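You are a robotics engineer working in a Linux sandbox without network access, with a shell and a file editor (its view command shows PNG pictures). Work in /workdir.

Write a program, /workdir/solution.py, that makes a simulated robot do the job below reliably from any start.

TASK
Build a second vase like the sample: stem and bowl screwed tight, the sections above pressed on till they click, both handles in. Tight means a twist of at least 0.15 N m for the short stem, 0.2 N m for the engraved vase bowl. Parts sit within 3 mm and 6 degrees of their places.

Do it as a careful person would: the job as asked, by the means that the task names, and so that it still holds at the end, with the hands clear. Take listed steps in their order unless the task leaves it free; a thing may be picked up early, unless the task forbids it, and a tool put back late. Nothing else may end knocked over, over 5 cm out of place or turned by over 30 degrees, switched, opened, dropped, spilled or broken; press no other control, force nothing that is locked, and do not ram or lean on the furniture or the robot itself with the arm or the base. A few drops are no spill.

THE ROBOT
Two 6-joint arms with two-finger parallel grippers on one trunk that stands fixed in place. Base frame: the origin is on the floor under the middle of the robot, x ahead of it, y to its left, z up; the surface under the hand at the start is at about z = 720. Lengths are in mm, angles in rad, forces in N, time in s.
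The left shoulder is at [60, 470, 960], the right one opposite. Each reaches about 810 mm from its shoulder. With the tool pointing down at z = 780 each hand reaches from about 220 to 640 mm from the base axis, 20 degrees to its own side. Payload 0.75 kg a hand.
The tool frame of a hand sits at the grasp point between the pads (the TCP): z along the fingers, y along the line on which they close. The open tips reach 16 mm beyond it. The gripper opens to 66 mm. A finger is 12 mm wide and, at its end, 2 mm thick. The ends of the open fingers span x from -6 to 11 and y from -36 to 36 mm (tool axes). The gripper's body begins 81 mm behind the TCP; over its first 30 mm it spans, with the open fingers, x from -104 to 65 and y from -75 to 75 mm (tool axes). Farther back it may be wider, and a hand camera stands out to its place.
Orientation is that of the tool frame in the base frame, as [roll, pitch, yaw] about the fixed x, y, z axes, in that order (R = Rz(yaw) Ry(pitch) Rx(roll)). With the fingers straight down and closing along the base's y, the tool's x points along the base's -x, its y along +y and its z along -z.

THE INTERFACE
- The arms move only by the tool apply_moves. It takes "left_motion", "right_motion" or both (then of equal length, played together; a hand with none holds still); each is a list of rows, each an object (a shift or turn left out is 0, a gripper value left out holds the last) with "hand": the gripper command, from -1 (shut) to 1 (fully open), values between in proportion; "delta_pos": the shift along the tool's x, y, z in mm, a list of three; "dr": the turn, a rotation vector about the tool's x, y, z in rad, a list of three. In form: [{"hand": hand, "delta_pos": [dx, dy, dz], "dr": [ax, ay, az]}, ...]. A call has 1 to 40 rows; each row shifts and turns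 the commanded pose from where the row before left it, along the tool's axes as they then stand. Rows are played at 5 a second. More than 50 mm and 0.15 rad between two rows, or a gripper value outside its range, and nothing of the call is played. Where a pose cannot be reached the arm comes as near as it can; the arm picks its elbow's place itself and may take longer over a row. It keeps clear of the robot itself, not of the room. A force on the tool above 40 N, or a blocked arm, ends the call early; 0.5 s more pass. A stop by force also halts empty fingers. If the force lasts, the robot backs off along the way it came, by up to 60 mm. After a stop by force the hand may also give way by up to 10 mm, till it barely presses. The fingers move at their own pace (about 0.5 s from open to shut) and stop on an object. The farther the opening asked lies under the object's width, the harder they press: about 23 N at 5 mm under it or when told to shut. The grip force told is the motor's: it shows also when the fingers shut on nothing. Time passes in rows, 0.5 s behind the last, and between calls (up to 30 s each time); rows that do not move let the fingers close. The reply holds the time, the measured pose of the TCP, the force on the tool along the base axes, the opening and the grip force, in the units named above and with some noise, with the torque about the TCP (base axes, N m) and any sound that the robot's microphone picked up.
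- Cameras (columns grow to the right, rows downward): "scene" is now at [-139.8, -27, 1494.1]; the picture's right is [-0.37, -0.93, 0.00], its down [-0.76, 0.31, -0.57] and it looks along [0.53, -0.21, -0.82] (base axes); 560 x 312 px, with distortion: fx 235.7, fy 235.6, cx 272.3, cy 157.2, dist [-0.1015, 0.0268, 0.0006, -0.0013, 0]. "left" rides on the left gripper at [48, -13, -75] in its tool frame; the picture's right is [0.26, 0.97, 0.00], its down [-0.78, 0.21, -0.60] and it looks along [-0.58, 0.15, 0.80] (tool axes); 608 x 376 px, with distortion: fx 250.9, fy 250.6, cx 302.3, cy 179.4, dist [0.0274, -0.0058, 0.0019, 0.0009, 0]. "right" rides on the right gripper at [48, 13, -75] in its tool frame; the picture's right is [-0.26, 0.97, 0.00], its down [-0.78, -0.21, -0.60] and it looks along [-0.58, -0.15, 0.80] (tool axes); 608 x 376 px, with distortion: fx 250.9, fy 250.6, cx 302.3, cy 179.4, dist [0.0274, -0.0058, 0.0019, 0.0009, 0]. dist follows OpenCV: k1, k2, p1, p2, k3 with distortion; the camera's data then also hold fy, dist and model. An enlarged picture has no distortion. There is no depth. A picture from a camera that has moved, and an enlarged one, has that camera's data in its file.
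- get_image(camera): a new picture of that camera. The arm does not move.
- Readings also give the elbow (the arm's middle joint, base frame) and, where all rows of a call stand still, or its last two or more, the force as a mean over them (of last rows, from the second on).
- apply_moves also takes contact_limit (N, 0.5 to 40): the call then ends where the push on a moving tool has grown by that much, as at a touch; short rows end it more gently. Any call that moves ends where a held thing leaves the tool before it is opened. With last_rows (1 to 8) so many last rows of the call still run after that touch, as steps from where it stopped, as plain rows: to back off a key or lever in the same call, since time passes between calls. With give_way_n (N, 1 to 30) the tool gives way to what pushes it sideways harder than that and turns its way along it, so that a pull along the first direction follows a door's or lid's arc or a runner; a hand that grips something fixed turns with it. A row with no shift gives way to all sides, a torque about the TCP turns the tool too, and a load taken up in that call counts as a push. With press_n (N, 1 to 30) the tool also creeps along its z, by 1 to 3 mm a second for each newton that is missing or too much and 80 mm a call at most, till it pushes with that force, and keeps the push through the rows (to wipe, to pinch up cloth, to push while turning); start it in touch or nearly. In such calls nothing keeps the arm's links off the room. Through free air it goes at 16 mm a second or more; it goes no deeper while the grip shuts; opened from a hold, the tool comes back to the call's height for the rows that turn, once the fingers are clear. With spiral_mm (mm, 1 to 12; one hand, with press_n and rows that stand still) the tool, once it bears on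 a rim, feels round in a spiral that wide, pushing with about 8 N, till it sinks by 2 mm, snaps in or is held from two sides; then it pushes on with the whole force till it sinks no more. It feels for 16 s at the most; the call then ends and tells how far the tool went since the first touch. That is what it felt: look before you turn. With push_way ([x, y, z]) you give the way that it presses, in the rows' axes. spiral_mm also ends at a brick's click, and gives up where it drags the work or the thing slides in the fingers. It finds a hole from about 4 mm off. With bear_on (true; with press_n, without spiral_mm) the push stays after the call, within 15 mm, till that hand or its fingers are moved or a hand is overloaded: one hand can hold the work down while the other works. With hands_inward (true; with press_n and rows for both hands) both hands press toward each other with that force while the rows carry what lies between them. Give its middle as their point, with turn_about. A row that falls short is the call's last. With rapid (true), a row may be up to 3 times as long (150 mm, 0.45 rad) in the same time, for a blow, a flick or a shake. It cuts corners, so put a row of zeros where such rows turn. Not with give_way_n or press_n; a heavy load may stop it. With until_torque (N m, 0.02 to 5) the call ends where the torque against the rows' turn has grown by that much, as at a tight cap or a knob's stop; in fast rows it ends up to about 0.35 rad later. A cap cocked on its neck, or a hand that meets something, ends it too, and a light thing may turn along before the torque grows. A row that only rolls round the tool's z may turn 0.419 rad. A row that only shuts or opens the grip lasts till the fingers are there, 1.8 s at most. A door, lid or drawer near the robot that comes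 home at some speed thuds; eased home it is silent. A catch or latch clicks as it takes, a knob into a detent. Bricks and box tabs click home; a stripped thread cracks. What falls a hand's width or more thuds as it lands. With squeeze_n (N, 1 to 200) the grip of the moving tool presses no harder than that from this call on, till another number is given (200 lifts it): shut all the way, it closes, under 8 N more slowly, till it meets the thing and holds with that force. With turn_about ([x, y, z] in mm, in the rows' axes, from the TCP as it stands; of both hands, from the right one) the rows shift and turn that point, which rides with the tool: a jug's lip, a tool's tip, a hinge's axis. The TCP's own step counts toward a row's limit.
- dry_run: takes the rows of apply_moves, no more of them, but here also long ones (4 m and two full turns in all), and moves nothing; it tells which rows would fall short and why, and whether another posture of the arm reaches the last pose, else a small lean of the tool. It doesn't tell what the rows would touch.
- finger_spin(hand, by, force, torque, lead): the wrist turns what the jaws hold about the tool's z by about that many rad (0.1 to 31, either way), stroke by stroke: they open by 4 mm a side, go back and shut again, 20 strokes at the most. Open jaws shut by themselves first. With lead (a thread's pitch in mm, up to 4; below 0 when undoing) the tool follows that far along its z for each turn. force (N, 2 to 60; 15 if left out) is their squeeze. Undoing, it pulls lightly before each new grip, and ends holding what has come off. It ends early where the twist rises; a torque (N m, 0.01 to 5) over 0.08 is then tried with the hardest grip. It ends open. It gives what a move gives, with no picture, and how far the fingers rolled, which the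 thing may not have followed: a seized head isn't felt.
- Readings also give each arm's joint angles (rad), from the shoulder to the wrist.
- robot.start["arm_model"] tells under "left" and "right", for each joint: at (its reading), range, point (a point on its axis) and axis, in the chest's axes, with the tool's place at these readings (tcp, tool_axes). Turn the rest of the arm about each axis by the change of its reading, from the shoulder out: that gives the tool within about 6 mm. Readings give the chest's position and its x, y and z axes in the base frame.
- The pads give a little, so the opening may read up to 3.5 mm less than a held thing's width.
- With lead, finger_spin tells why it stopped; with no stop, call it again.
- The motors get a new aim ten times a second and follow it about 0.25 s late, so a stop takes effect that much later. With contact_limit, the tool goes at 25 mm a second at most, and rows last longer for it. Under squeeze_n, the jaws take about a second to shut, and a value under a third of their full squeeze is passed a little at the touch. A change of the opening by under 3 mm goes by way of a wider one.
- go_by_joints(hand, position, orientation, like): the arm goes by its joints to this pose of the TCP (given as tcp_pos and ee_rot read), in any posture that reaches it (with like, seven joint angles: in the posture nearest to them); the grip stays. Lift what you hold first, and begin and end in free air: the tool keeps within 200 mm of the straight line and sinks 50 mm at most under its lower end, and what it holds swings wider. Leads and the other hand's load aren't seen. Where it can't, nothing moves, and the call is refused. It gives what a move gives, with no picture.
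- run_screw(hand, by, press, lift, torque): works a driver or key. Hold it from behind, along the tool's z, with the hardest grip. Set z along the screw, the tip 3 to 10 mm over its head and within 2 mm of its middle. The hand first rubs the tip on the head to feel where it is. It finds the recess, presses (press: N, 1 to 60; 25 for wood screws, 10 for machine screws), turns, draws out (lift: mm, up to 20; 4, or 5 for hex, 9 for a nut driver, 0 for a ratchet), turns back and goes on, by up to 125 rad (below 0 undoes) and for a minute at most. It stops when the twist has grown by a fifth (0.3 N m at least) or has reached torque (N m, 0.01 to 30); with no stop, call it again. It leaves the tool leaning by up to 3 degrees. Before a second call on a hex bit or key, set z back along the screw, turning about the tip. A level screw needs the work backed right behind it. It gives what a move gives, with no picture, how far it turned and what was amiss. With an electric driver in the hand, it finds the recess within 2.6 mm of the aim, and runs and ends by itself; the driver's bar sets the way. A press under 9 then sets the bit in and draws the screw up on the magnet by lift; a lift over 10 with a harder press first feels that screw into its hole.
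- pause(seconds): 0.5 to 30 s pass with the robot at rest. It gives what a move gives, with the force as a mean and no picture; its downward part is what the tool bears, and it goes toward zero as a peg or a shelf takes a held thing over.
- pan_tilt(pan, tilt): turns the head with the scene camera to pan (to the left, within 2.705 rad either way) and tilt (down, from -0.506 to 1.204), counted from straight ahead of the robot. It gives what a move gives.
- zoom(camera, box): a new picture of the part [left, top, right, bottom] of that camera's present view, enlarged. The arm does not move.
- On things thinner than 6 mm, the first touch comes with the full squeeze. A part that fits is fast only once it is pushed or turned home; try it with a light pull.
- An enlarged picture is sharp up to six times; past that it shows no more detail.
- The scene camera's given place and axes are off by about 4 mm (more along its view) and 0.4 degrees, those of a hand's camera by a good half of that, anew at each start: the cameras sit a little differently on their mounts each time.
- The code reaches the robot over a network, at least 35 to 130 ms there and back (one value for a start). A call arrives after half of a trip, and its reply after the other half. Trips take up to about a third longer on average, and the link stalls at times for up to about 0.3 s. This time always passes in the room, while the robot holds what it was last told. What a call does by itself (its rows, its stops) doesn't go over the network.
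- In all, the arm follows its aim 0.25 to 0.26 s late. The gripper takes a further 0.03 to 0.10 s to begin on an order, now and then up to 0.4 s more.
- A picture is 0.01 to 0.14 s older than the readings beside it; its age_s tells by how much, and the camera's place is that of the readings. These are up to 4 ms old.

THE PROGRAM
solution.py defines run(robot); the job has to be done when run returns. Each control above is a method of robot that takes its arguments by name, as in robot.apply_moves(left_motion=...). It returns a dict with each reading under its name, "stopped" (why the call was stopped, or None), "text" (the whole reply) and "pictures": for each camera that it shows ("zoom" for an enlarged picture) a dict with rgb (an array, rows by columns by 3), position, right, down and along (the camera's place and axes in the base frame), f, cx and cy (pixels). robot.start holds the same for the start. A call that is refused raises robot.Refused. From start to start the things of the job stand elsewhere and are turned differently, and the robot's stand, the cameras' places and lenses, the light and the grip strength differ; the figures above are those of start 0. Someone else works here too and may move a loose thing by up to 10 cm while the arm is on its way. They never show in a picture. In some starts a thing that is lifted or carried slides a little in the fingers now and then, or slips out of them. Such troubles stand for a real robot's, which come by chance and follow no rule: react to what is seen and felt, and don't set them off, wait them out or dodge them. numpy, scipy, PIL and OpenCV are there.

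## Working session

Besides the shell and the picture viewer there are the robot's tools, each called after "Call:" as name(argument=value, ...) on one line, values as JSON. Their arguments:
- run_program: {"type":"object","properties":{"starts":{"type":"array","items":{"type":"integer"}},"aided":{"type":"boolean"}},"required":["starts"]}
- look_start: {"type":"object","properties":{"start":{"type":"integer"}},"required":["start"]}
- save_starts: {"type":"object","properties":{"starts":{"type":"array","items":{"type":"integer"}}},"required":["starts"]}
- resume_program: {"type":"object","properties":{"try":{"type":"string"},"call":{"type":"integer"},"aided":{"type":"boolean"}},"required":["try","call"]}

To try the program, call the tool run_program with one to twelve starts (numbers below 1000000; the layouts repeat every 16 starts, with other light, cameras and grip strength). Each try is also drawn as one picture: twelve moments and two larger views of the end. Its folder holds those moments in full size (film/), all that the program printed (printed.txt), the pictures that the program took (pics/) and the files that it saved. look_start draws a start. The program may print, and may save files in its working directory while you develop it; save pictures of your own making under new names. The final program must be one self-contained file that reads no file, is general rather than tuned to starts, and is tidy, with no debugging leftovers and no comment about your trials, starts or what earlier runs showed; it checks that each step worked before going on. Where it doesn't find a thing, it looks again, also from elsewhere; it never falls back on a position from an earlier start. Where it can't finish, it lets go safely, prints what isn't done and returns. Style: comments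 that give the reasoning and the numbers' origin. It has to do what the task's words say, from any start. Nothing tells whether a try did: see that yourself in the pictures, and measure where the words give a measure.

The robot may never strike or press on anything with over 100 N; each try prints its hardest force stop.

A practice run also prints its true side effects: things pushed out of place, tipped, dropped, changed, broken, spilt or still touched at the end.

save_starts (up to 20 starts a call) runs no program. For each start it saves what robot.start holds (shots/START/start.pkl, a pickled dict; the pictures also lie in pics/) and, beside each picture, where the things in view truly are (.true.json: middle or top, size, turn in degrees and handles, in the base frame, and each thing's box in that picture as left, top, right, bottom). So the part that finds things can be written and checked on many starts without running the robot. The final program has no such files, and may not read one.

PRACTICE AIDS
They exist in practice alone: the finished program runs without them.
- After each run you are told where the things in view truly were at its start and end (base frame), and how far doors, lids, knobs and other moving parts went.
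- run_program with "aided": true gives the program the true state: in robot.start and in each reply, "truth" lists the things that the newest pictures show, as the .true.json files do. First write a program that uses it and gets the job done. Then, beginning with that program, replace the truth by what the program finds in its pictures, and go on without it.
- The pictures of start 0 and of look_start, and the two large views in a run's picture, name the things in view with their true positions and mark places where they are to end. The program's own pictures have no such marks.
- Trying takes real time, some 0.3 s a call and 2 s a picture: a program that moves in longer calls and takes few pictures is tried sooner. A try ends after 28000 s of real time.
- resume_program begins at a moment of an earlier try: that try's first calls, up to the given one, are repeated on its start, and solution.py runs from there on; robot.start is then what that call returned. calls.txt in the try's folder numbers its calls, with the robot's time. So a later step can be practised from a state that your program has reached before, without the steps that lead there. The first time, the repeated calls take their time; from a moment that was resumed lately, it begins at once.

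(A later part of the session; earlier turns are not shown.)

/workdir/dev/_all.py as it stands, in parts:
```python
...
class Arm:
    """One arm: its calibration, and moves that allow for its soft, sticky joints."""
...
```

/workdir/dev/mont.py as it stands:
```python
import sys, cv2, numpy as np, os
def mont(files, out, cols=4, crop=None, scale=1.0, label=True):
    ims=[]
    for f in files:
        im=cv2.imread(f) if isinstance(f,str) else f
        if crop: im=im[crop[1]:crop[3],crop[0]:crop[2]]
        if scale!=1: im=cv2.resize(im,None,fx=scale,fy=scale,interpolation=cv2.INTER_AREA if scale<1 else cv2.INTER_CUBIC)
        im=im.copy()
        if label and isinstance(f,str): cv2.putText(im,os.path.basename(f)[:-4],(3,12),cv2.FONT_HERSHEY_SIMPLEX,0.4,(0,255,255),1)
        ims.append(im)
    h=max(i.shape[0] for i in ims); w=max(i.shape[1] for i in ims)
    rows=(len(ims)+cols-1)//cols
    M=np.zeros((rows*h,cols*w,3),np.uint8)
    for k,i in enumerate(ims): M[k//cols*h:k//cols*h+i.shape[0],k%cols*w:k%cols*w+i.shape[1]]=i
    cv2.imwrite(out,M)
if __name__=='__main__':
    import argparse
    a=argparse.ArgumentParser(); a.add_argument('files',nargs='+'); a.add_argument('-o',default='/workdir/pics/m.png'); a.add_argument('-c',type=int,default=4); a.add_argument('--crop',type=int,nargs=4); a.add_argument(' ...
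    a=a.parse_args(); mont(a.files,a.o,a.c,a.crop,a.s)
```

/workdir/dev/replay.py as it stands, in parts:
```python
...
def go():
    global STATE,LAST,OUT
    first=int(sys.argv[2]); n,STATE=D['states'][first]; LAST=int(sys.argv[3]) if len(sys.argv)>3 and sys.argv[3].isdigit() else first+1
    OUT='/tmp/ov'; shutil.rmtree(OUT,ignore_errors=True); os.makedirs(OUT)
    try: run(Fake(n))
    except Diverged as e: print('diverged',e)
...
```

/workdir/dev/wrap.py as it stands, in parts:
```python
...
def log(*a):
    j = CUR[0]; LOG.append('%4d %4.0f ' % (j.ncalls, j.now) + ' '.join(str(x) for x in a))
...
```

```bash
cd /workdir; ls runs | tail -3; cut -c1-230 runs/027_start12/log.txt | head -150
```

```text
026_start30
026_start31
027_start12
   0    0 STEP 0 find the kit real 0
  13   17    seek found [('knop', [444.0, 360.0]), ('block', [336.0, -85.0]), ('neck', [332.0, 474.0]), ('shoulder', [468.0, 449.0]), ('foot', [378.0, 136.0]), ('bowl', [517.0, 190.0]), ('collar', [545.0, 307.0]), ('mouth', [316.0
  15   35    learn left 1 offs [-0.9 -0.2 -0.1  1.2  0.5 -2.5] base [3.4 4.7 0.4] res [0.1]
  17   41    learn left 2 offs [ 0.3  0.9 -1.5  1.   1.5 -1.2] base [ 4.  12.8  0.3] res [1.1 1.2]
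  19   47    learn left 3 offs [ 0.4  0.9 -1.3  1.   1.1 -1.1] base [ 4.2 13.4  1.6] res [1.  1.3 0.3]
  21   51    learn left 4 offs [ 0.2  0.8 -1.3  1.1  1.1 -1.4] base [ 4.1 12.6  0.9] res [1.4 1.4 0.3 1.1]
  23   56    learn left 5 offs [ 0.3  0.4 -1.4  1.   1.7 -1.2] base [ 4.8 12.9 -1.5] res [1.5 1.1 0.6 1.4 1.6]
  25   62    learn left 6 offs [ 0.3 -0.  -1.3  1.   1.9 -1.3] base [ 5.3 11.9 -3.3] res [1.5 1.7 0.4 1.2 1.6 1.9]
  29   78    learn right 1 offs [ 0.5  0.1 -0.4 -1.6 -0.7  2.5] base [-0.2  3.7  0.2] res [0.1]
  31   84    learn right 2 offs [ 0.4 -0.4  0.4 -1.4 -1.1  2.4] base [ 0.1  4.6 -0. ] res [0.3 0.2]
  33   91    learn right 3 offs [ 0.3 -0.7  0.4 -1.5 -0.9  2.4] base [-0.4  5.3 -1.7] res [0.8 0.4 1.1]
  35   96    learn right 4 offs [ 0.1 -0.7  0.3 -1.4 -0.7  2.2] base [-2.1  6.4 -2.5] res [0.7 0.6 1.3 0.9]
  37  102    learn right 5 offs [ 0.  -0.7  0.3 -1.4 -0.8  2. ] base [-3.2  6.6 -2.4] res [0.9 0.4 1.2 1.1 1.3]
  39  109    learn right 6 offs [-0.  -0.6  0.3 -1.4 -0.8  2. ] base [-3.7  6.6 -1.9] res [0.8 0.4 1.4 1.  1.4 0.6]
  41  121    learn left 6 offs [ 0.3 -0.1 -1.2  1.1  1.8 -1.4] base [ 5.6 11.6 -3.5] res [1.5 1.6 0.4 1.1 1.3 2.4]
  41  121    learn right 6 offs [ 0.  -0.6  0.4 -1.3 -0.8  2. ] base [-2.6  6.9 -1.7] res [0.8 0.2 0.9 0.8 1.3 0.5]
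  41  121    errors sample [3.7 2.8] block [3.4 3.7] sign [1.7 3.2] bead [4.2 5. ] foot [4. 4.] knop [7.8 6. ] collar [8.  4.9] band [5.9 5.9] stem [6.5 5.4] bowl [6.5 4.8] neck [7.1 8.2] shoulder [8.  6.6] mouth [5.7 6.9] head [2
  41  121 STEP 1 prepare the site real 143
  41  121    site [333.8   90.21 720.  ] from [378.04 136.05 721.36]
  41  121   take foot left lean -0.00 cost 0.0
  43  138    confirm foot True match 0.91 moved [-1.1  1.4  0.3] err [3.  5.5]
  51  146       settle 8 calls [-0.51  0.41 -0.94] [-0.1  0.  -0.3]
  52  148       lower 23.0 [ 0.01 -0.18 14.93] F [ 0.6 -0.6  0.4]
  52  148  TROUBLE something is in the way of the left hand lower < lower < take < take < move < prepare
  52  148  RECOVER
  61  159    confirm sample True match 0.62 moved [ 0.2 -0.1 -0.5] err [3.9 2.7]
  61  159    confirm block True match 0.69 moved [-0.   0.1 -0. ] err [3.4 3.8]
  61  159    confirm sign True match 1.00 moved [-1.6  0.3  2.1] err [0.2 3.5]
  61  159    confirm bead True match 0.83 moved [ 0.7 -0.  -0.9] err [4.9 5. ]
  61  159    confirm foot True match 0.80 moved [ 0.5 -1.5  0.5] err [3.4 3.9]
  61  159    confirm knop True match 0.82 moved [ 0.8  0.3 -0.7] err [8.6 6.3]
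  61  159    confirm collar True match 0.81 moved [ 0.9  0.7 -1. ] err [8.9 5.7]
  61  159    confirm band True match 0.81 moved [ 0.1 -0.  -0.1] err [6.  5.8]
  61  159    confirm stem True match 0.79 moved [-0.1  0.1  0.1] err [6.4 5.5]
  61  159    confirm bowl True match 0.80 moved [ 0.   0.  -0.1] err [6.5 4.8]
  61  159    confirm neck True match 0.77 moved [ 0.7  0.3 -0.6] err [7.8 8.5]
  61  159    confirm shoulder True match 0.72 moved [ 0.9  0.5 -1.3] err [8.9 7.1]
  61  159    confirm mouth True match 0.59 moved [0.5 0.4 0.3] err [6.2 7.2]
  61  159    site [334.47  90.12 720.  ] from [377.44 135.92 722.18]
  61  159   take foot left lean -0.00 cost 0.0
  63  173    confirm foot True match 0.89 moved [-0.7  1.4 -0.7] err [2.8 5.4]
  72  182       settle 9 calls [ 0.03  0.6  -1.06] [-0.1 -0.1  0. ]
  75  186       lower 23.2 [-0.17  0.18  0.36] F [ 0.2 -0.9  1.2]
  76  187       close gap 6.9 of 7.0 hold [ 3.44  0.27 42.07]
  79  193       regard 1.00 [-0.32  0.08  0.43] [-0.  -0.2  0.1]
  82  198       touch [ 0.42 -0.76 -1.25] F [-2.7  4.   3.3]
  85  203   put foot [334.39  89.02 720.  ]
  85  203 STEP 2 put on the bead real 226
  85  203   take bead left lean -0.00 cost 0.0
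  87  208    confirm bead False match 0.35 moved  err 
  87  208  TROUBLE the bead is not where it was take < take < fetch < add < logged
  87  208  RECOVER
  96  219    confirm sample True match 0.62 moved [ 0.1 -0.  -0.1] err [4.  2.7]
  96  219    confirm block True match 0.68 moved [-0.   0.   0.1] err [3.4 3.8]
  96  219    confirm sign True match 1.01 moved [-1.1  0.2  1.5] err [-1.   3.8]
  96  219    confirm foot True match 0.71 moved [ 2.3 -1.  -0.2] err [4.7 4. ]
  96  219    confirm knop True match 0.82 moved [ 0.6  0.5 -0.7] err [9.2 6.7]
  96  219    confirm collar True match 0.82 moved [ 0.7  0.3 -0.9] err [9.7 6. ]
  96  219    confirm band True match 0.78 moved [-0.  0.  0.] err [6.  5.8]
  96  219    confirm stem True match 0.79 moved [-0.1 -0.   0.1] err [6.3 5.4]
  96  219    confirm bowl True match 0.79 moved [ 0.1  0.1 -0.1] err [6.6 4.9]
  96  219    confirm neck True match 0.77 moved [ 0.3  0.3 -0.5] err [8.1 8.8]
  96  219    confirm shoulder True match 0.73 moved [ 0.7  0.6 -1.1] err [9.7 7.7]
  96  219    confirm mouth True match 0.66 moved [-0.4 -0.3  0.3] err [5.8 6.9]
  96  219    seek found [('bead', [292.0, 155.0])] missing []
  96  219   take bead left lean -0.00 cost 0.0
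  98  229    confirm bead True match 0.39 moved [-1.3 -0.1  0.7] err [3.2 4.7]
 101  232       settle 3 calls [-0.33 -0.44  0.71] [-0.1 -0.1  0.1]
 103  234       lower 10.8 [-0.1  -0.02  0.  ] F [-1.   2.7  1.6]
 104  236       close gap 35.2 of 35.3 hold [ 4.37  0.13 19.17]
 107  251    watch right True moved far 270 slope 0.43
 108  251       regard 0.95 [-0.9   0.37 -0.27] [-0.6  0.2  0. ]
 111  253     observe first vase 292:0.91 top 292:0.91 fing 0.75 part 267:0.91 slid [ 0.2 -0.2 -0.5] vase [-2.5  1.4  1.8] cam [-0.7  0.2  1. ] rel [ 2.55 -1.37] z 53.9 tilt 0.7
 120  262       settle 9 calls [ 0.05 -0.2   0.07] [-0.1  0.  -0.1]
 122  262     observe  vase 284:0.92 top 284:0.92 fing 0.79 part 248:0.84 slid [ 0.  -0.1 -0. ] vase [-0.1 -0.  -0.1] cam [-0.9  0.1  1. ] rel [-0.03  0.22] z 45.7 tilt 0.4
 126  269       lower 24.2 [-0.18 -0.04  0.4 ] F [0.2 1.6 2.8]
 128  269     observe  vase 284:0.96 top 284:0.96 fing 0.82 part 197:0.84 slid [ 0.1 -0.2 -0.2] vase [ 0.2  0.  -0.3] cam [-0.9  0.1  0.8] rel [-0.83  0.24] z 22.3 tilt 1.3
 131  274 STEP 3 put on the stem real 307
 131  274   take stem left lean -0.00 cost 0.0
 133  278    confirm stem True match 0.89 moved [-1.7  0.5  2.8] err [4.6 6. ]
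 136  282       settle 3 calls [-0.66  0.07 -0.46] [-0.  -0.2 -0.2]
 140  287       lower 34.9 [-1.27  0.27  0.51] F [0.4 0.3 1.6]
 141  288       close gap 26.9 of 26.7 hold [ 2.79  0.1  26.51]
 143  296    watch right True stays far 267 slope 0.40
 144  296       regard 0.96 [-0.56  0.23  0.84] [-0.2  0.  -0. ]
 147  297     observe first vase 383:0.85 top 197:0.81 fing 0.72 part 372:0.87 slid [-0.3 -0.   0.7] vase [-0.3  0.2  0.6] cam [-0.7  0.7  1. ] rel [0.96 0.11] z 53.7 tilt 0.6
 167  318       settle 20 calls [ 0.42 -0.57  0.55] [-0.3 -0.2  0.1]
 169  318     observe  vase 356:0.91 top 192:0.88 fing 0.72 part 356:0.85 slid [-0.  0.  0.] vase [-0.4  0.1 -0.1] cam [-0.5  1.1  1.1] rel [-0.01  0.52] z 45.1 tilt 0.6
 189  337       settle 20 calls [ 0.72 -0.24  0.32] [-0.2 -0.2 -0. ]
 191  337     observe  vase 358:0.93 top 189:0.90 fing 0.75 part 353:0.86 slid [-0.  -0.1  0. ] vase [ 0.1 -0.2 -0.2] cam [-0.6  0.8  0.7] rel [-0.87  0.4 ] z 45.5 tilt 0.3
 204  350       settle 13 calls [-0.02 -0.33 -0.69] [-0.  -0.1 -0. ]
 206  350     observe  vase 361:0.89 top 191:0.84 fing 0.72 part 355:0.86 slid [-0. -0.  0.] vase [0.1 0.2 0. ] cam [-0.4  0.7  1.1] rel [-0.14  0.07] z 46.3 tilt 0.0
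 210  356       lower 10.9 [ 0.33 -0.45  0.68] F [1.1 0.6 3.2]
 212  356     observe  vase 347:0.91 top 169:0.90 fing 0.73 part 354:0.84 slid [ 0.2 -0.  -0. ] vase [-0.5 -0.2  0.4] cam [-0.5  0.5  1.3] rel [0.51 0.06] z 35.7 tilt 1.1
 215  361 STEP 4 screw the stem tight real 407
 217  370    watch right True stays far 268 slope 0.41
 220  372     observe first vase 771:0.89 top 399:0.88 fing 0.69 vase [-0.3  0.4 -0.4] cam [-0.7  1.1  0.9] rel [ 0.55 -0.35] z 35.9 tilt 0.8
 224  377       settle 4 calls [0.07 0.09 0.38] [0.1 0.1 0.2]
 226  379       lower 7.6 [-0.73 -0.04 -0.3 ] F [ 1.1 -0.4  0.4]
 227  381       close gap 23.0 of 23.0 hold [ 3.59 -0.95 74.35]
 228  382       press 12 [ 0.06  0.09 -0.15] F [-0.9  1.   8.8]
 229  386       orbit 1.8 [ 3.25 -3.38 -0.5 ] F [-0.5 -0.9  7.3] tz 0.08 gap 23.0
 230  389       orbit 1.8 [-4.87 -3.3  -0.45] F [-1.2 -0.3 11.9] tz 0.09 gap 23.0
 231  392       orbit 1.8 [-1.99  5.32 -0.54] F [ 0.8  0.3 11.3] tz 0.13 gap 23.0
 237  400     observe  vase 799:0.89 top 417:0.89 fing 0.75 vase [-1.1 -0.9  0.3] cam [-0.9  1.4  1. ] rel [ 0.62 -0.38] z 34.8 tilt 0.9
 246  409       settle 9 calls [ 0.27  0.46 -0.51] [0.  0.1 0.1]
 248  411       lower 8.5 [-0.29 -0.18  0.19] F [1.1 0.3 1.9]
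 249  413       close gap 23.1 of 23.0 hold [ 2.97 -1.75 73.21]
 250  414       press 12 [ 0.28  0.39 -0.26] F [-0.5  1.2  8.2]
 251  417       orbit 1.8 [ 3.31 -2.82 -0.16] F [ 0.9 -1.4  7.3] tz 0.1 gap 23.1
 252  421       orbit 1.8 [-4.38 -3.05 -0.66] F [-1.5  1.7  9.2] tz 0.05 gap 23.1
 253  424       orbit 1.8 [-1.78  4.31 -0.53] F [ 0.1 -0.2 11.5] tz 0.12 gap 23.1
 259  431     observe  vase 793:0.88 top 411:0.88 fing 0.79 vase [-1.3 -1.5 -0.2] cam [-0.9  1.3  0.8] rel [ 0.58 -0.46] z 33.8 tilt 0.8
 274  446       settle 15 calls [ 0.39 -0.43  0.69] [0.  0.1 0.3]
 276  448       lower 7.3 [-0.16 -0.21  0.59] F [-0.2 -0.3  0.3]
 277  450       close gap 23.1 of 23.0 hold [ 3.99 -0.75 72.61]
 278  452       press 12 [ 0.14  0.1  -0.1 ] F [-0.1 -0.5  8.7]
 279  455       orbit 1.8 [ 2.39 -3.37 -0.51] F [ 0.5 -1.3  6.1] tz 0.05 gap 23.1
 280  458       orbit 1.8 [-4.87 -3.76 -0.38] F [-1.1 -0.6  8.7] tz 0.06 gap 23.1
 281  461       orbit 1.8 [-2.15  5.62 -0.59] F [-0.1 -0.3 12.5] tz 0.08 gap 23.1
 287  469     observe  vase 793:0.90 top 408:0.90 fing 0.83 vase [-0.7 -0.5 -0.2] cam [-0.8  1.5  0.6] rel [ 0.48 -0.5 ] z 32.7 tilt 0.7
 290  472       settle 3 calls [-0.09 -0.12 -1.  ] [-0.1  0.1 -0.2]
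 292  475       lower 9.0 [-0.47  0.12 -0.12] F [ 0.9 -0.7  1.6]
 293  476       close gap 23.3 of 23.0 hold [ 3.73 -1.03 71.  ]
 294  478       press 19 [ 0.07  0.09 -0.08] F [ 0.7 -1.2 13.7]
 295  480       orbit 0.9 [ 3.39 -0.54 -0.46] F [ 0.5 -1.4 13.2] tz 0.07 gap 23.3
 296  482       orbit 0.9 [ 1.21 -3.2  -0.09] F [ 2.  -2.7 13.3] tz 0.07 gap 23.3
 297  484       orbit 0.9 [-1.74 -2.7  -0.42] F [ 1.  -2.4 13.2] tz 0.1 gap 23.3
 298  486       orbit 0.9 [-2.23  2.13 -1.42] F [ 1.7 -0.3 17.1] tz 0.27 gap 23.3
 299  488       orbit 0.9 [-0.55  1.77  0.21] F [ 1.2 -0.2 13. ] tz 0.27 gap 23.3
 303  494 END real 578 cpu 54
```

```bash
cd /workdir; time python3 dev/replay.py 027 2 3; ls /tmp/ov; python3 dev/mont.py /tmp/ov/0087* /tmp/ov/0098* /tmp/ov/0108* /tmp/ov/0110* /tmp/ov/0111* /tmp/ov/0121* /tmp/ov/0122* /tmp/ov/0127* /tmp/ov/0128* -c 3
```

```text
87 add ('bead',) Trouble: the bead is not where it was
stopped
 131  274 END real 4 cpu 5
0087_pin_down.jpg
0091_pin_down.jpg
0092_pin_down.jpg
0093_pin_down.jpg
0094_pin_down.jpg
0095_pin_down.jpg
0096_pin_down.jpg
0098_pin_down.jpg
0108_regard.jpg
0110_observe.jpg
0111_observe.jpg
0121_observe.jpg
0122_observe.jpg
0127_observe.jpg
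0128_observe.jpg
log.txt
real	0m5.254s
user	0m4.670s
sys	0m0.326s
```

View /workdir/pics/m.png

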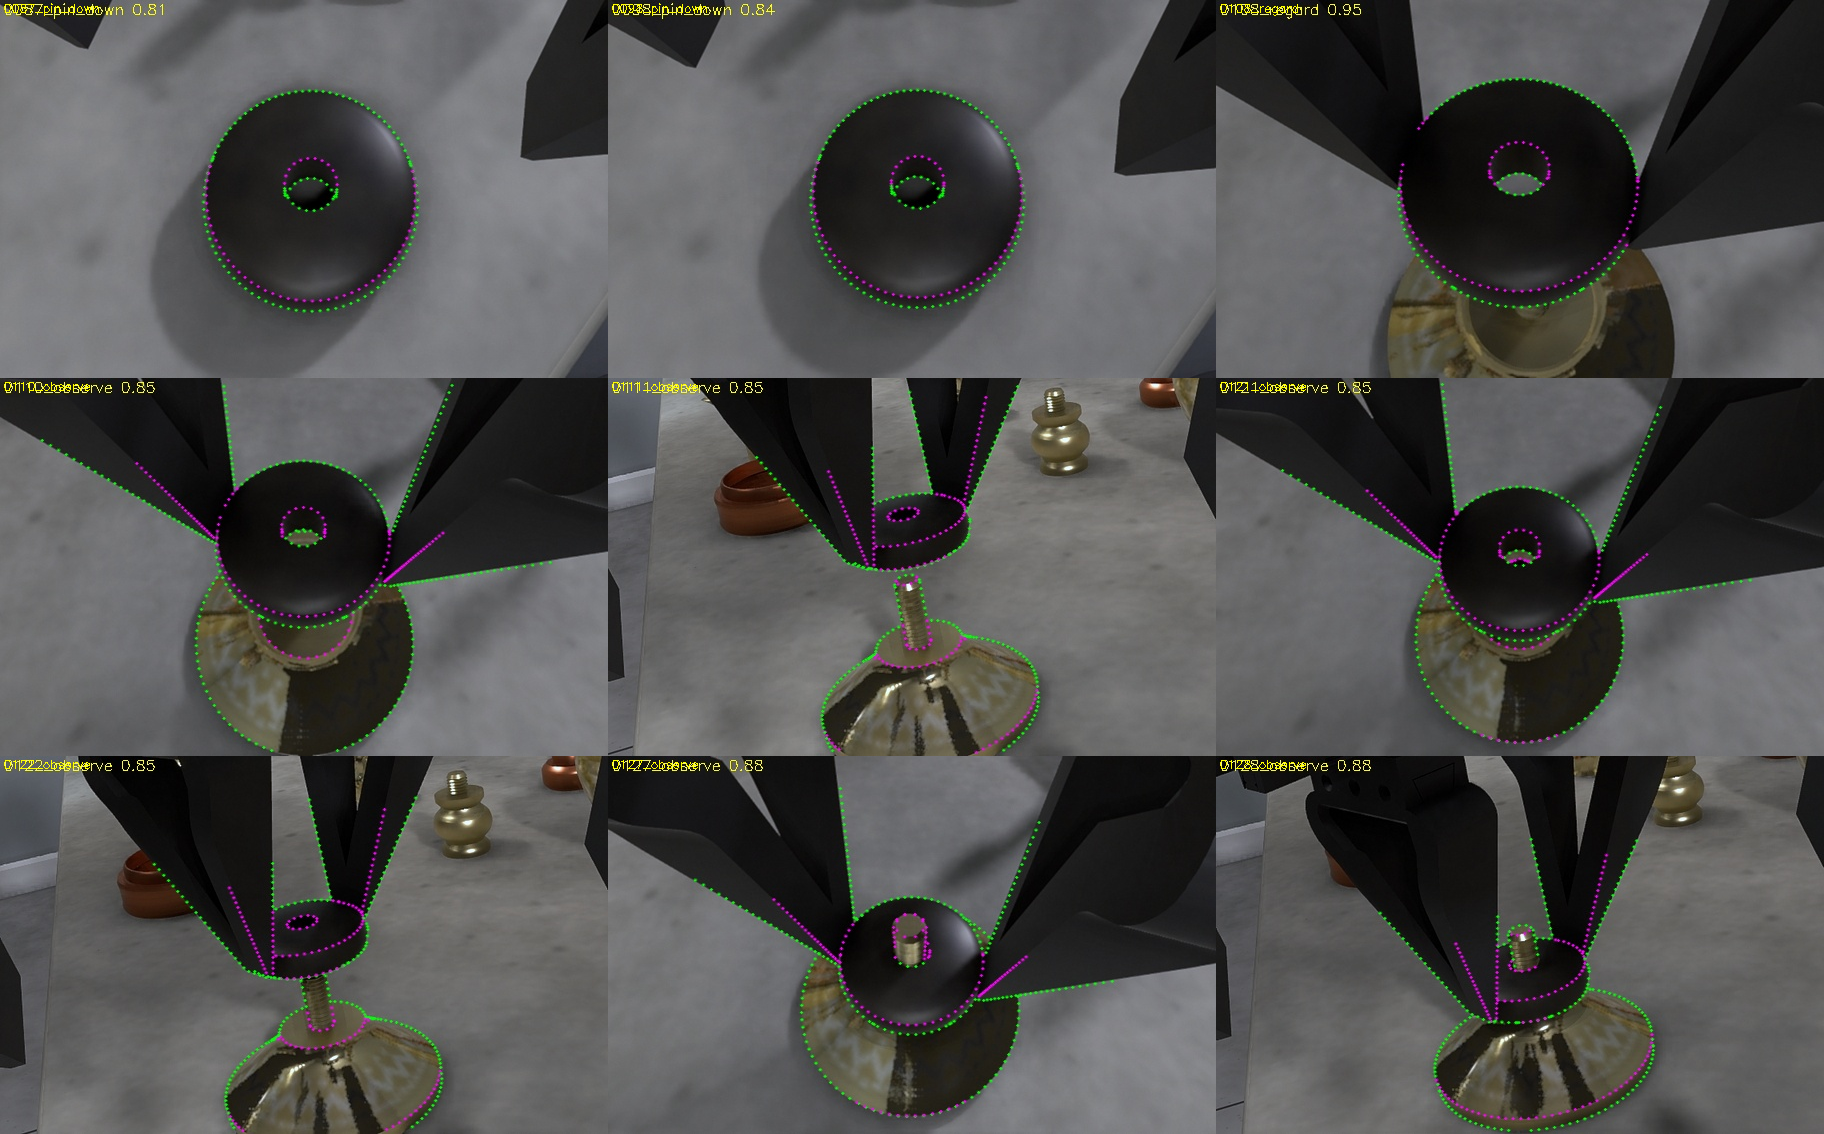

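```bash
cd /workdir; cat > dev/t23.py <<'E'
import sys; sys.argv=['x']+sys.argv[1:]
exec(open('/workdir/dev/replay.py').read().split("if __name__")[0])
_play=Arm.play
def play(s,poses,opening=None,**o):
    T,C,q,a=s.tool,s.command,s.q,s.aim; _play(s,poses,opening,**o)
    log('         play',len(poses),'cmd',(s.command-C)[:3,3].round(1),'got',(s.tool-T)[:3,3].round(1),'daim',(1000*(s.aim-a)).round(1),'dq',(1000*(s.q-q)).round(1),'lag',(1000*(s.q-s.aim)).round(0),'q',s.q.round(2) if len(poses)>8 else '')
Arm.play=play
go()
E
python3 dev/t23.py 027 3 4 own; sed -n 20,75p /tmp/ov/log.txt | cut -c1-230 | sed 's/  */ /g'
```

```text
stopped
 215  361 END real 3 cpu 4
 145 297 play 4 cmd [ 1.6 7.7 -13.2] got [ 0.2 1.9 -9. ] daim [-14.9 14.5 24.3 8.6 -27.4 -3.8] dq [ -5.7 12.4 12.2 8.6 -24. -3.2] lag [ 5. 8. 4. -2. -2. 3.] q 
 147 297 observe first vase 383:0.85 top 197:0.81 fing 0.72 part 372:0.87 slid [-0.3 -0. 0.7] vase [-0.3 0.2 0.6] cam [-0.7 0.7 1. ] rel [0.96 0.11] z 53.7 tilt 0.6
 148 300 play 5 cmd [-1.7 -2.8 -1.4] got [ 2.8 0.1 -1.7] daim [ 8.5 0.2 5.6 -6.5 -16.8 0.3] dq [ -3.4 2.5 2. -4.6 -13.2 -3.9] lag [-6. 10. 1. -0. 2. -1.] q 
 149 301 play 2 cmd [-2.2 -0. -3.5] got [-1.7 0.1 -3.1] daim [ 3.9 3.2 8. -0.4 -11.1 4.4] dq [ 2.9 2.7 7.2 -0.3 -9.8 0. ] lag [-7. 10. 0. -0. 3. -6.] q 
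 150 302 play 1 cmd [-1.8 -0.2 -2.7] got [-1.7 0.2 -2.8] daim [ 3.4 2.8 5.4 -0.3 -8.2 3.8] dq [ 2.6 1.7 8. 0.4 -10.6 5.9] lag [-8. 9. 3. 0. 1. -3.] q 
 151 302 play 1 cmd [-0.4 -0.3 -0.5] got [-1.2 0.1 -0.9] daim [ 1. 1.2 -0.2 -0.1 -0.9 1.1] dq [ 2.1 1.1 1.6 -0.5 0. 1.1] lag [-7. 9. 4. -0. 2. -3.] q 
 152 303 play 1 cmd [ 0.6 -0.5 0.3] got [-0.2 0.1 -0.4] daim [-0.5 1.6 -4.4 0.1 2.8 -0.6] dq [ 0.2 0.7 0.3 0. -0.1 0. ] lag [-6. 8. 9. -0. -1. -3.] q 
 153 305 play 5 cmd [3.6 1.2 6.4] got [ 3.6 -0.3 6.6] daim [-7.7 -9.1 -8.4 0.7 17.4 -8.5] dq [ -6.3 -5.2 -16.5 1.2 22.8 -12.1] lag [-5. 12. 1. 0. 4. -6.] q 
 154 306 play 1 cmd [-1.5 -0.2 -3.2] got [-0.5 -0.8 -2.1] daim [ 2.9 4. 5.1 -0.3 -9. 3.3] dq [ 1.7 3.7 1.4 -0.1 -7.3 2. ] lag [-6. 11. -3. 1. 6. -8.] q 
 155 306 play 1 cmd [-1.8 0.3 -2.9] got [-1.8 0.5 -3.3] daim [ 2.8 1.9 8.1 -0.4 -9.9 3.3] dq [ 2.5 2.3 8.7 -0. -10.3 3.2] lag [-6. 12. -2. 1. 6. -8.] q 
 156 307 play 1 cmd [-0.3 -0.2 -0.3] got [-0.1 0.1 -0.4] daim [ 0.8 0.5 0.2 -0.1 -0.7 0.9] dq [ 0.1 0.3 1.2 0. -1.6 0. ] lag [-7. 12. -1. 1. 5. -9.] q 
 157 308 play 1 cmd [-0.2 -0.2 -0. ] got [-0.2 0.1 -0.2] daim [ 0.7 0.2 -0.4 -0. 0.2 0.7] dq [0.2 0.2 0.3 0.1 0.1 0. ] lag [-8. 12. -0. 1. 5. -9.] q 
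 158 310 play 5 cmd [3.9 0.3 6.3] got [3.5 0.2 6. ] daim [ -7.2 -6.8 -12.7 0.9 18.9 -8.2] dq [ -6.2 -4.4 -15.7 0.1 23.2 -8.1] lag [-7. 14. -3. 0. 9. -9.] q 
 159 310 play 1 cmd [-1.9 -0.3 -3.2] got [-1.1 -0.1 -2.3] daim [ 3.7 3.7 5.8 -0.4 -9.4 4.2] dq [ 2. 1.4 6.5 -0. -10.1 1. ] lag [ -8. 12. -3. 1. 8. -12.] q 
 160 311 play 1 cmd [-2. -0.4 -2.8] got [-2.6 -1.1 -2.3] daim [ 4. 3.2 5.1 -0.4 -8.2 4.4] dq [ 5.9 2.1 5.3 -0.3 -8.8 6. ] lag [ -7. 11. -2. 1. 8. -11.] q 
 161 312 play 1 cmd [ 0.1 0.6 -1.1] got [-0.8 0.6 -1.7] daim [-1. 0.9 2.7 -0. -3.7 -0.9] dq [ 0.7 1. 4.9 0.2 -5.2 1. ] lag [-5. 11. -0. 1. 6. -9.] q 
 162 313 play 1 cmd [0.9 0.1 0.4] got [-0.1 0.1 -0.2] daim [-1.6 0.4 -2.5 0.1 2.1 -1.7] dq [ 0. 0.3 0.2 0. 0.1 -0. ] lag [-3. 11. 2. 1. 4. -7.] q 
 163 314 play 5 cmd [2.8 0.2 6.4] got [4.5 1.7 5.5] daim [ -5.1 -8.2 -10.3 0.6 18.5 -6. ] dq [ -9.9 -5.4 -11.5 0.3 19.4 -5. ] lag [-8. 13. 1. 1. 5. -6.] q 
 164 315 play 1 cmd [-1.9 -1. -2.6] got [-2.1 -1.9 -1. ] daim [ 4.5 4.1 2.6 -0.4 -6.5 4.9] dq [ 6. 1.6 1.2 -0.3 -5.4 4. ] lag [-7. 11. -0. 1. 6. -7.] q 
 165 316 play 1 cmd [-1.2 0.2 -3. ] got [-0.4 0.1 -3. ] daim [ 1.8 3.2 5.8 -0.3 -9. 2.2] dq [ 0.5 4.2 4. 0.2 -8.8 3. ] lag [-8. 12. -2. 1. 7. -6.] q 
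 166 317 play 1 cmd [-0.9 0.2 -0.6] got [-1.2 0.6 -1.1] daim [ 1.4 -0.5 3.5 -0.1 -3. 1.5] dq [ 1.5 -0.2 4.9 0.1 -3. 0.1] lag [-8. 12. -1. 1. 7. -8.] q 
 167 318 play 1 cmd [ 0.3 -0.4 0.3] got [-0.1 0.1 -0.2] daim [-0.1 0.7 -2.7 0.1 2. -0.2] dq [0. 0.3 0.2 0. 0. 0. ] lag [-8. 12. 2. 1. 5. -8.] q 
 167 318 settle 20 calls [ 0.42 -0.57 0.55] [-0.3 -0.2 0.1]
 169 318 observe vase 356:0.91 top 192:0.88 fing 0.72 part 356:0.85 slid [-0. 0. 0.] vase [-0.4 0.1 -0.1] cam [-0.5 1.1 1.1] rel [-0.01 0.52] z 45.1 tilt 0.6
 170 320 play 5 cmd [3.2 0.9 5.8] got [1.6 1.9 3.5] daim [ -5.4 -10.1 -4.2 -3.3 10.7 -4.2] dq [-3.8 -9. 3.2 -3.4 4.9 -5.1] lag [-6. 13. 10. 1. -1. -8.] q 
 171 321 play 1 cmd [-0.9 -1.4 -1.6] got [-0.2 0. -0.4] daim [ 3.2 4.9 -2.7 -0.2 -2.1 3.4] dq [ 0.2 0.9 -0.1 0.1 -0.1 2. ] lag [ -9. 9. 12. 2. 1. -10.] q 
 172 321 play 1 cmd [-1.2 -2. -2. ] got [-2.1 -0.9 -3.4] daim [ 4.5 6.7 -4.6 -0.3 -2. 4.7] dq [ 4.8 8.5 -2.8 -0.2 0.4 6.8] lag [-9. 10. 14. 2. 3. -8.] q 
 173 322 play 1 cmd [ 0.6 -1.6 0.7] got [-0.4 -1.4 -0. ] daim [ 0.7 3.4 -9.1 0.1 5.7 0.5] dq [ 2.3 2.4 -4.5 0.3 1.5 1.3] lag [-7. 10. 19. 2. -1. -7.] q 
 174 323 play 1 cmd [ 1.1 -0.3 0.8] got [ 0.9 -1.1 0.9] daim [-1.5 0.9 -4.7 0.2 3.8 -1.7] dq [-0.3 2.3 -7.9 -0.1 5.6 -0. ] lag [-6. 11. 15. 2. 1. -5.] q 
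 175 324 play 5 cmd [0.6 4.8 2.6] got [3. 2.3 3.2] daim [ -6.7 -15.8 19.4 0.1 -5. -6.6] dq [ -8.1 -11. 8.3 0.3 -5.6 -10. ] lag [-7. 16. 4. 2. 0. -9.] q 
 176 325 play 1 cmd [-1.6 -0.7 -1.8] got [-0.6 -1.3 -0.3] daim [ 3.7 2.3 2.7 -0.3 -4.9 4. ] dq [ 2.7 0.1 0.9 -0.1 -5.4 3. ] lag [ -8. 14. 2. 2. -0. -10.] q 
 177 326 play 1 cmd [-2. 0.1 -2.3] got [-2.8 0.3 -2.5] daim [ 3.3 1. 7.4 -0.4 -8.3 3.8] dq [ 4.5 0.2 9.5 0. -8.5 5.9] lag [-7. 13. 4. 2. -0. -7.] q 
 178 327 play 1 cmd [ 0.3 -0.2 -0.5] got [-0.1 0.1 -0.1] daim [-0.4 1.8 -1.5 0. -0.3 -0.4] dq [0. 0.1 0.2 0. 0.1 0. ] lag [-7. 11. 6. 2. -0. -7.] q 
 179 328 play 1 cmd [ 0.5 -0.2 -0.4] got [-0.2 -0.1 -0.1] daim [-0.6 1.9 -2.1 0. 0.2 -0.6] dq [ 0.7 0.1 0.1 -0.4 0. 0.1] lag [-5. 9. 8. 2. -0. -6.] q 
 180 329 play 5 cmd [2.8 0.9 5. ] got [3.6 0.8 4.5] daim [-6. -7.1 -6.7 0.7 13.6 -6.7] dq [ -5.5 -4. -10.3 -4.9 15.3 4.9] lag [-5. 12. 5. -4. 1. 5.] q 
 181 330 play 1 cmd [-1.6 -0.6 -2.6] got [-1.1 -1.1 -0.4] daim [ 3.6 3.6 3.4 -0.4 -7. 4. ] dq [ 3.2 1. -0.5 0.4 -1.3 -0. ] lag [-5. 10. 1. -3. 7. 1.] q 
 182 331 play 1 cmd [-1.6 0.1 -3.5] got [-0.5 -0. -3.3] daim [ 2.6 4. 6.5 -0.4 -10.4 3.2] dq [ 1. 4.2 5.4 -0.3 -11.9 -0. ] lag [-7. 10. -0. -3. 6. -2.] q 
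 183 332 play 1 cmd [-1.2 0.2 -1. ] got [-2.1 0.5 -2.1] daim [ 2. -0.4 4.7 -0.2 -4.2 2.2] dq [ 2.9 0.5 7.2 0.4 -6. 0.1] lag [-6. 11. 2. -2. 4. -4.] q 
 184 332 play 1 cmd [ 0.7 -0.3 0.8] got [-0.1 0.1 -0.1] daim [-0.9 0.3 -4. 0.1 3.7 -1.1] dq [-0.2 0.1 0.2 0.8 0.1 -0.1] lag [-5. 11. 6. -2. 0. -3.] q 
 185 334 play 5 cmd [3.8 0.5 6.3] got [ 3.8 -0.1 6.3] daim [ -7.4 -7.4 -11.3 0.9 18.1 -8.4] dq [ -7.7 -3.4 -18.8 3.8 26. -12.1] lag [-6. 15. -1. 1. 8. -7.] q 
 186 335 play 1 cmd [-1.6 -0.1 -2.9] got [ 0. -0.9 -1.2] daim [ 2.9 3.2 5.5 -0.4 -8.6 3.4] dq [ 1. 1.6 1.7 0. -8.1 5. ] lag [-7. 13. -5. 2. 9. -5.] q 
 187 336 play 2 cmd [-2.3 0.6 -3.2] got [-2. 0.9 -3.4] daim [ 3.4 1.2 10.8 -0.5 -11.9 4. ] dq [ 2.4 1.1 11.4 0.1 -12.1 3. ] lag [-8. 13. -4. 2. 8. -6.] q 
 188 336 play 1 cmd [-0.8 -0.2 -0.6] got [-1.2 -0. -0.9] daim [ 1.6 0.6 1.4 -0.1 -2. 1.8] dq [ 2.1 0.3 2.8 0. -2.2 2. ] lag [-8. 13. -3. 2. 8. -6.] q 
 189 337 play 1 cmd [ 0.4 -0.2 0.1] got [-0.3 -0. -0.2] daim [-0.4 0.9 -2.2 0.1 1.3 -0.4] dq [ 0.7 0.2 0.3 -0.3 0.1 0.1] lag [-7. 12. -0. 2. 7. -5.] q 
 189 337 settle 20 calls [ 0.72 -0.24 0.32] [-0.2 -0.2 -0. ]
 191 337 observe vase 358:0.93 top 189:0.90 fing 0.75 part 353:0.86 slid [-0. -0.1 0. ] vase [ 0.1 -0.2 -0.2] cam [-0.6 0.8 0.7] rel [-0.87 0.4 ] z 45.5 tilt 0.3
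 192 340 play 5 cmd [ 4.4 -0.1 6.2] got [3.6 0. 3.7] daim [ -7.2 -4.8 -15.9 -0.4 20.4 -7.8] dq [-4.6 -2.6 -9.8 -4.7 10.4 -3.1] lag [-4. 14. 6. -2. -3. -1.] q 
 193 340 play 1 cmd [-1.6 -0.2 -2. ] got [-0.8 -0.3 -0.6] daim [ 3. 1.7 4.7 -0.3 -6.3 3.3] dq [ 1.7 0.1 2.1 -0. -3. 3.2] lag [-6. 13. 3. -2. 0. -1.] q 
 194 341 play 1 cmd [-1.7 -0.2 -2.4] got [-0.5 -0.8 -1.3] daim [ 3.1 2.3 5.3 -0.4 -7.5 3.6] dq [ 1.9 2.2 0.9 -0.1 -5.2 3.9] lag [-7. 13. -1. -2. 3. -0.] q 
 195 342 play 1 cmd [-1.4 0.6 -1.5] got [-2.2 1.9 -3. ] daim [ 1.6 -0.7 7.4 -0.3 -6.6 2. ] dq [ 1.5 -0.4 12.8 -0.1 -9. 1. ] lag [-7. 13. 4. -1. 0. -1.] q 
 196 343 play 1 cmd [ 0.6 -1.2 1.2] got [-0.4 0.3 -0.1] daim [ 0.3 1.5 -7.5 0.2 6. -0. ] dq [0.2 0.1 0.1 0.1 2.1 0.1] lag [-7. 12. 12. -1. -4. -1.] q 
 197 344 play 5 cmd [4. 0.8 4.8] got [ 3.7 -0.6 5. ] daim [ -7.9 -4.7 -10.5 0.8 15.1 -8.8] dq [ -6.2 -2.5 -15.2 1.3 16.9 -8. ] lag [-5. 14. 7. -1. -2. -0.] q 
 198 345 play 1 cmd [-1.4 -0.6 -2. ] got [-0.1 -0.4 -0.2] daim [ 3.2 2.7 2.7 -0.3 -5.3 3.6] dq [ 0.7 0.3 0.2 -0.1 -1.9 1. ] lag [-8. 11. 4. -1. 1. -3.] q 
 199 346 play 1 cmd [-2. -0.5 -2.7] got [-1.8 -1.3 -1.7] daim [ 4.2 3.1 5. -0.4 -8. 4.7] dq [ 4.6 1.1 4.7 0.1 -9.8 5.9] lag [-7. 9. 4. -0. -1. -2.] q 
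 200 346 play 1 cmd [-0.7 0.8 -1.6] got [-1. 1.4 -1.7] daim [ 0.4 0.1 6.2 -0.2 -6.2 0.7] dq [ 0.2 -0.6 7.9 -0.6 -5.5 0.1] lag [-8. 9. 6. -1. 0. -2.] q 
 201 347 play 1 cmd [ 0.2 -0.6 -0.1] got [-0.4 0.2 -1.1] daim [ 0.3 1.8 -3.1 0. 1.3 0.2] dq [ 0.4 2.2 -0. 0.1 -0.1 0. ] lag [-7. 9. 9. -0. -1. -3.] q 
```

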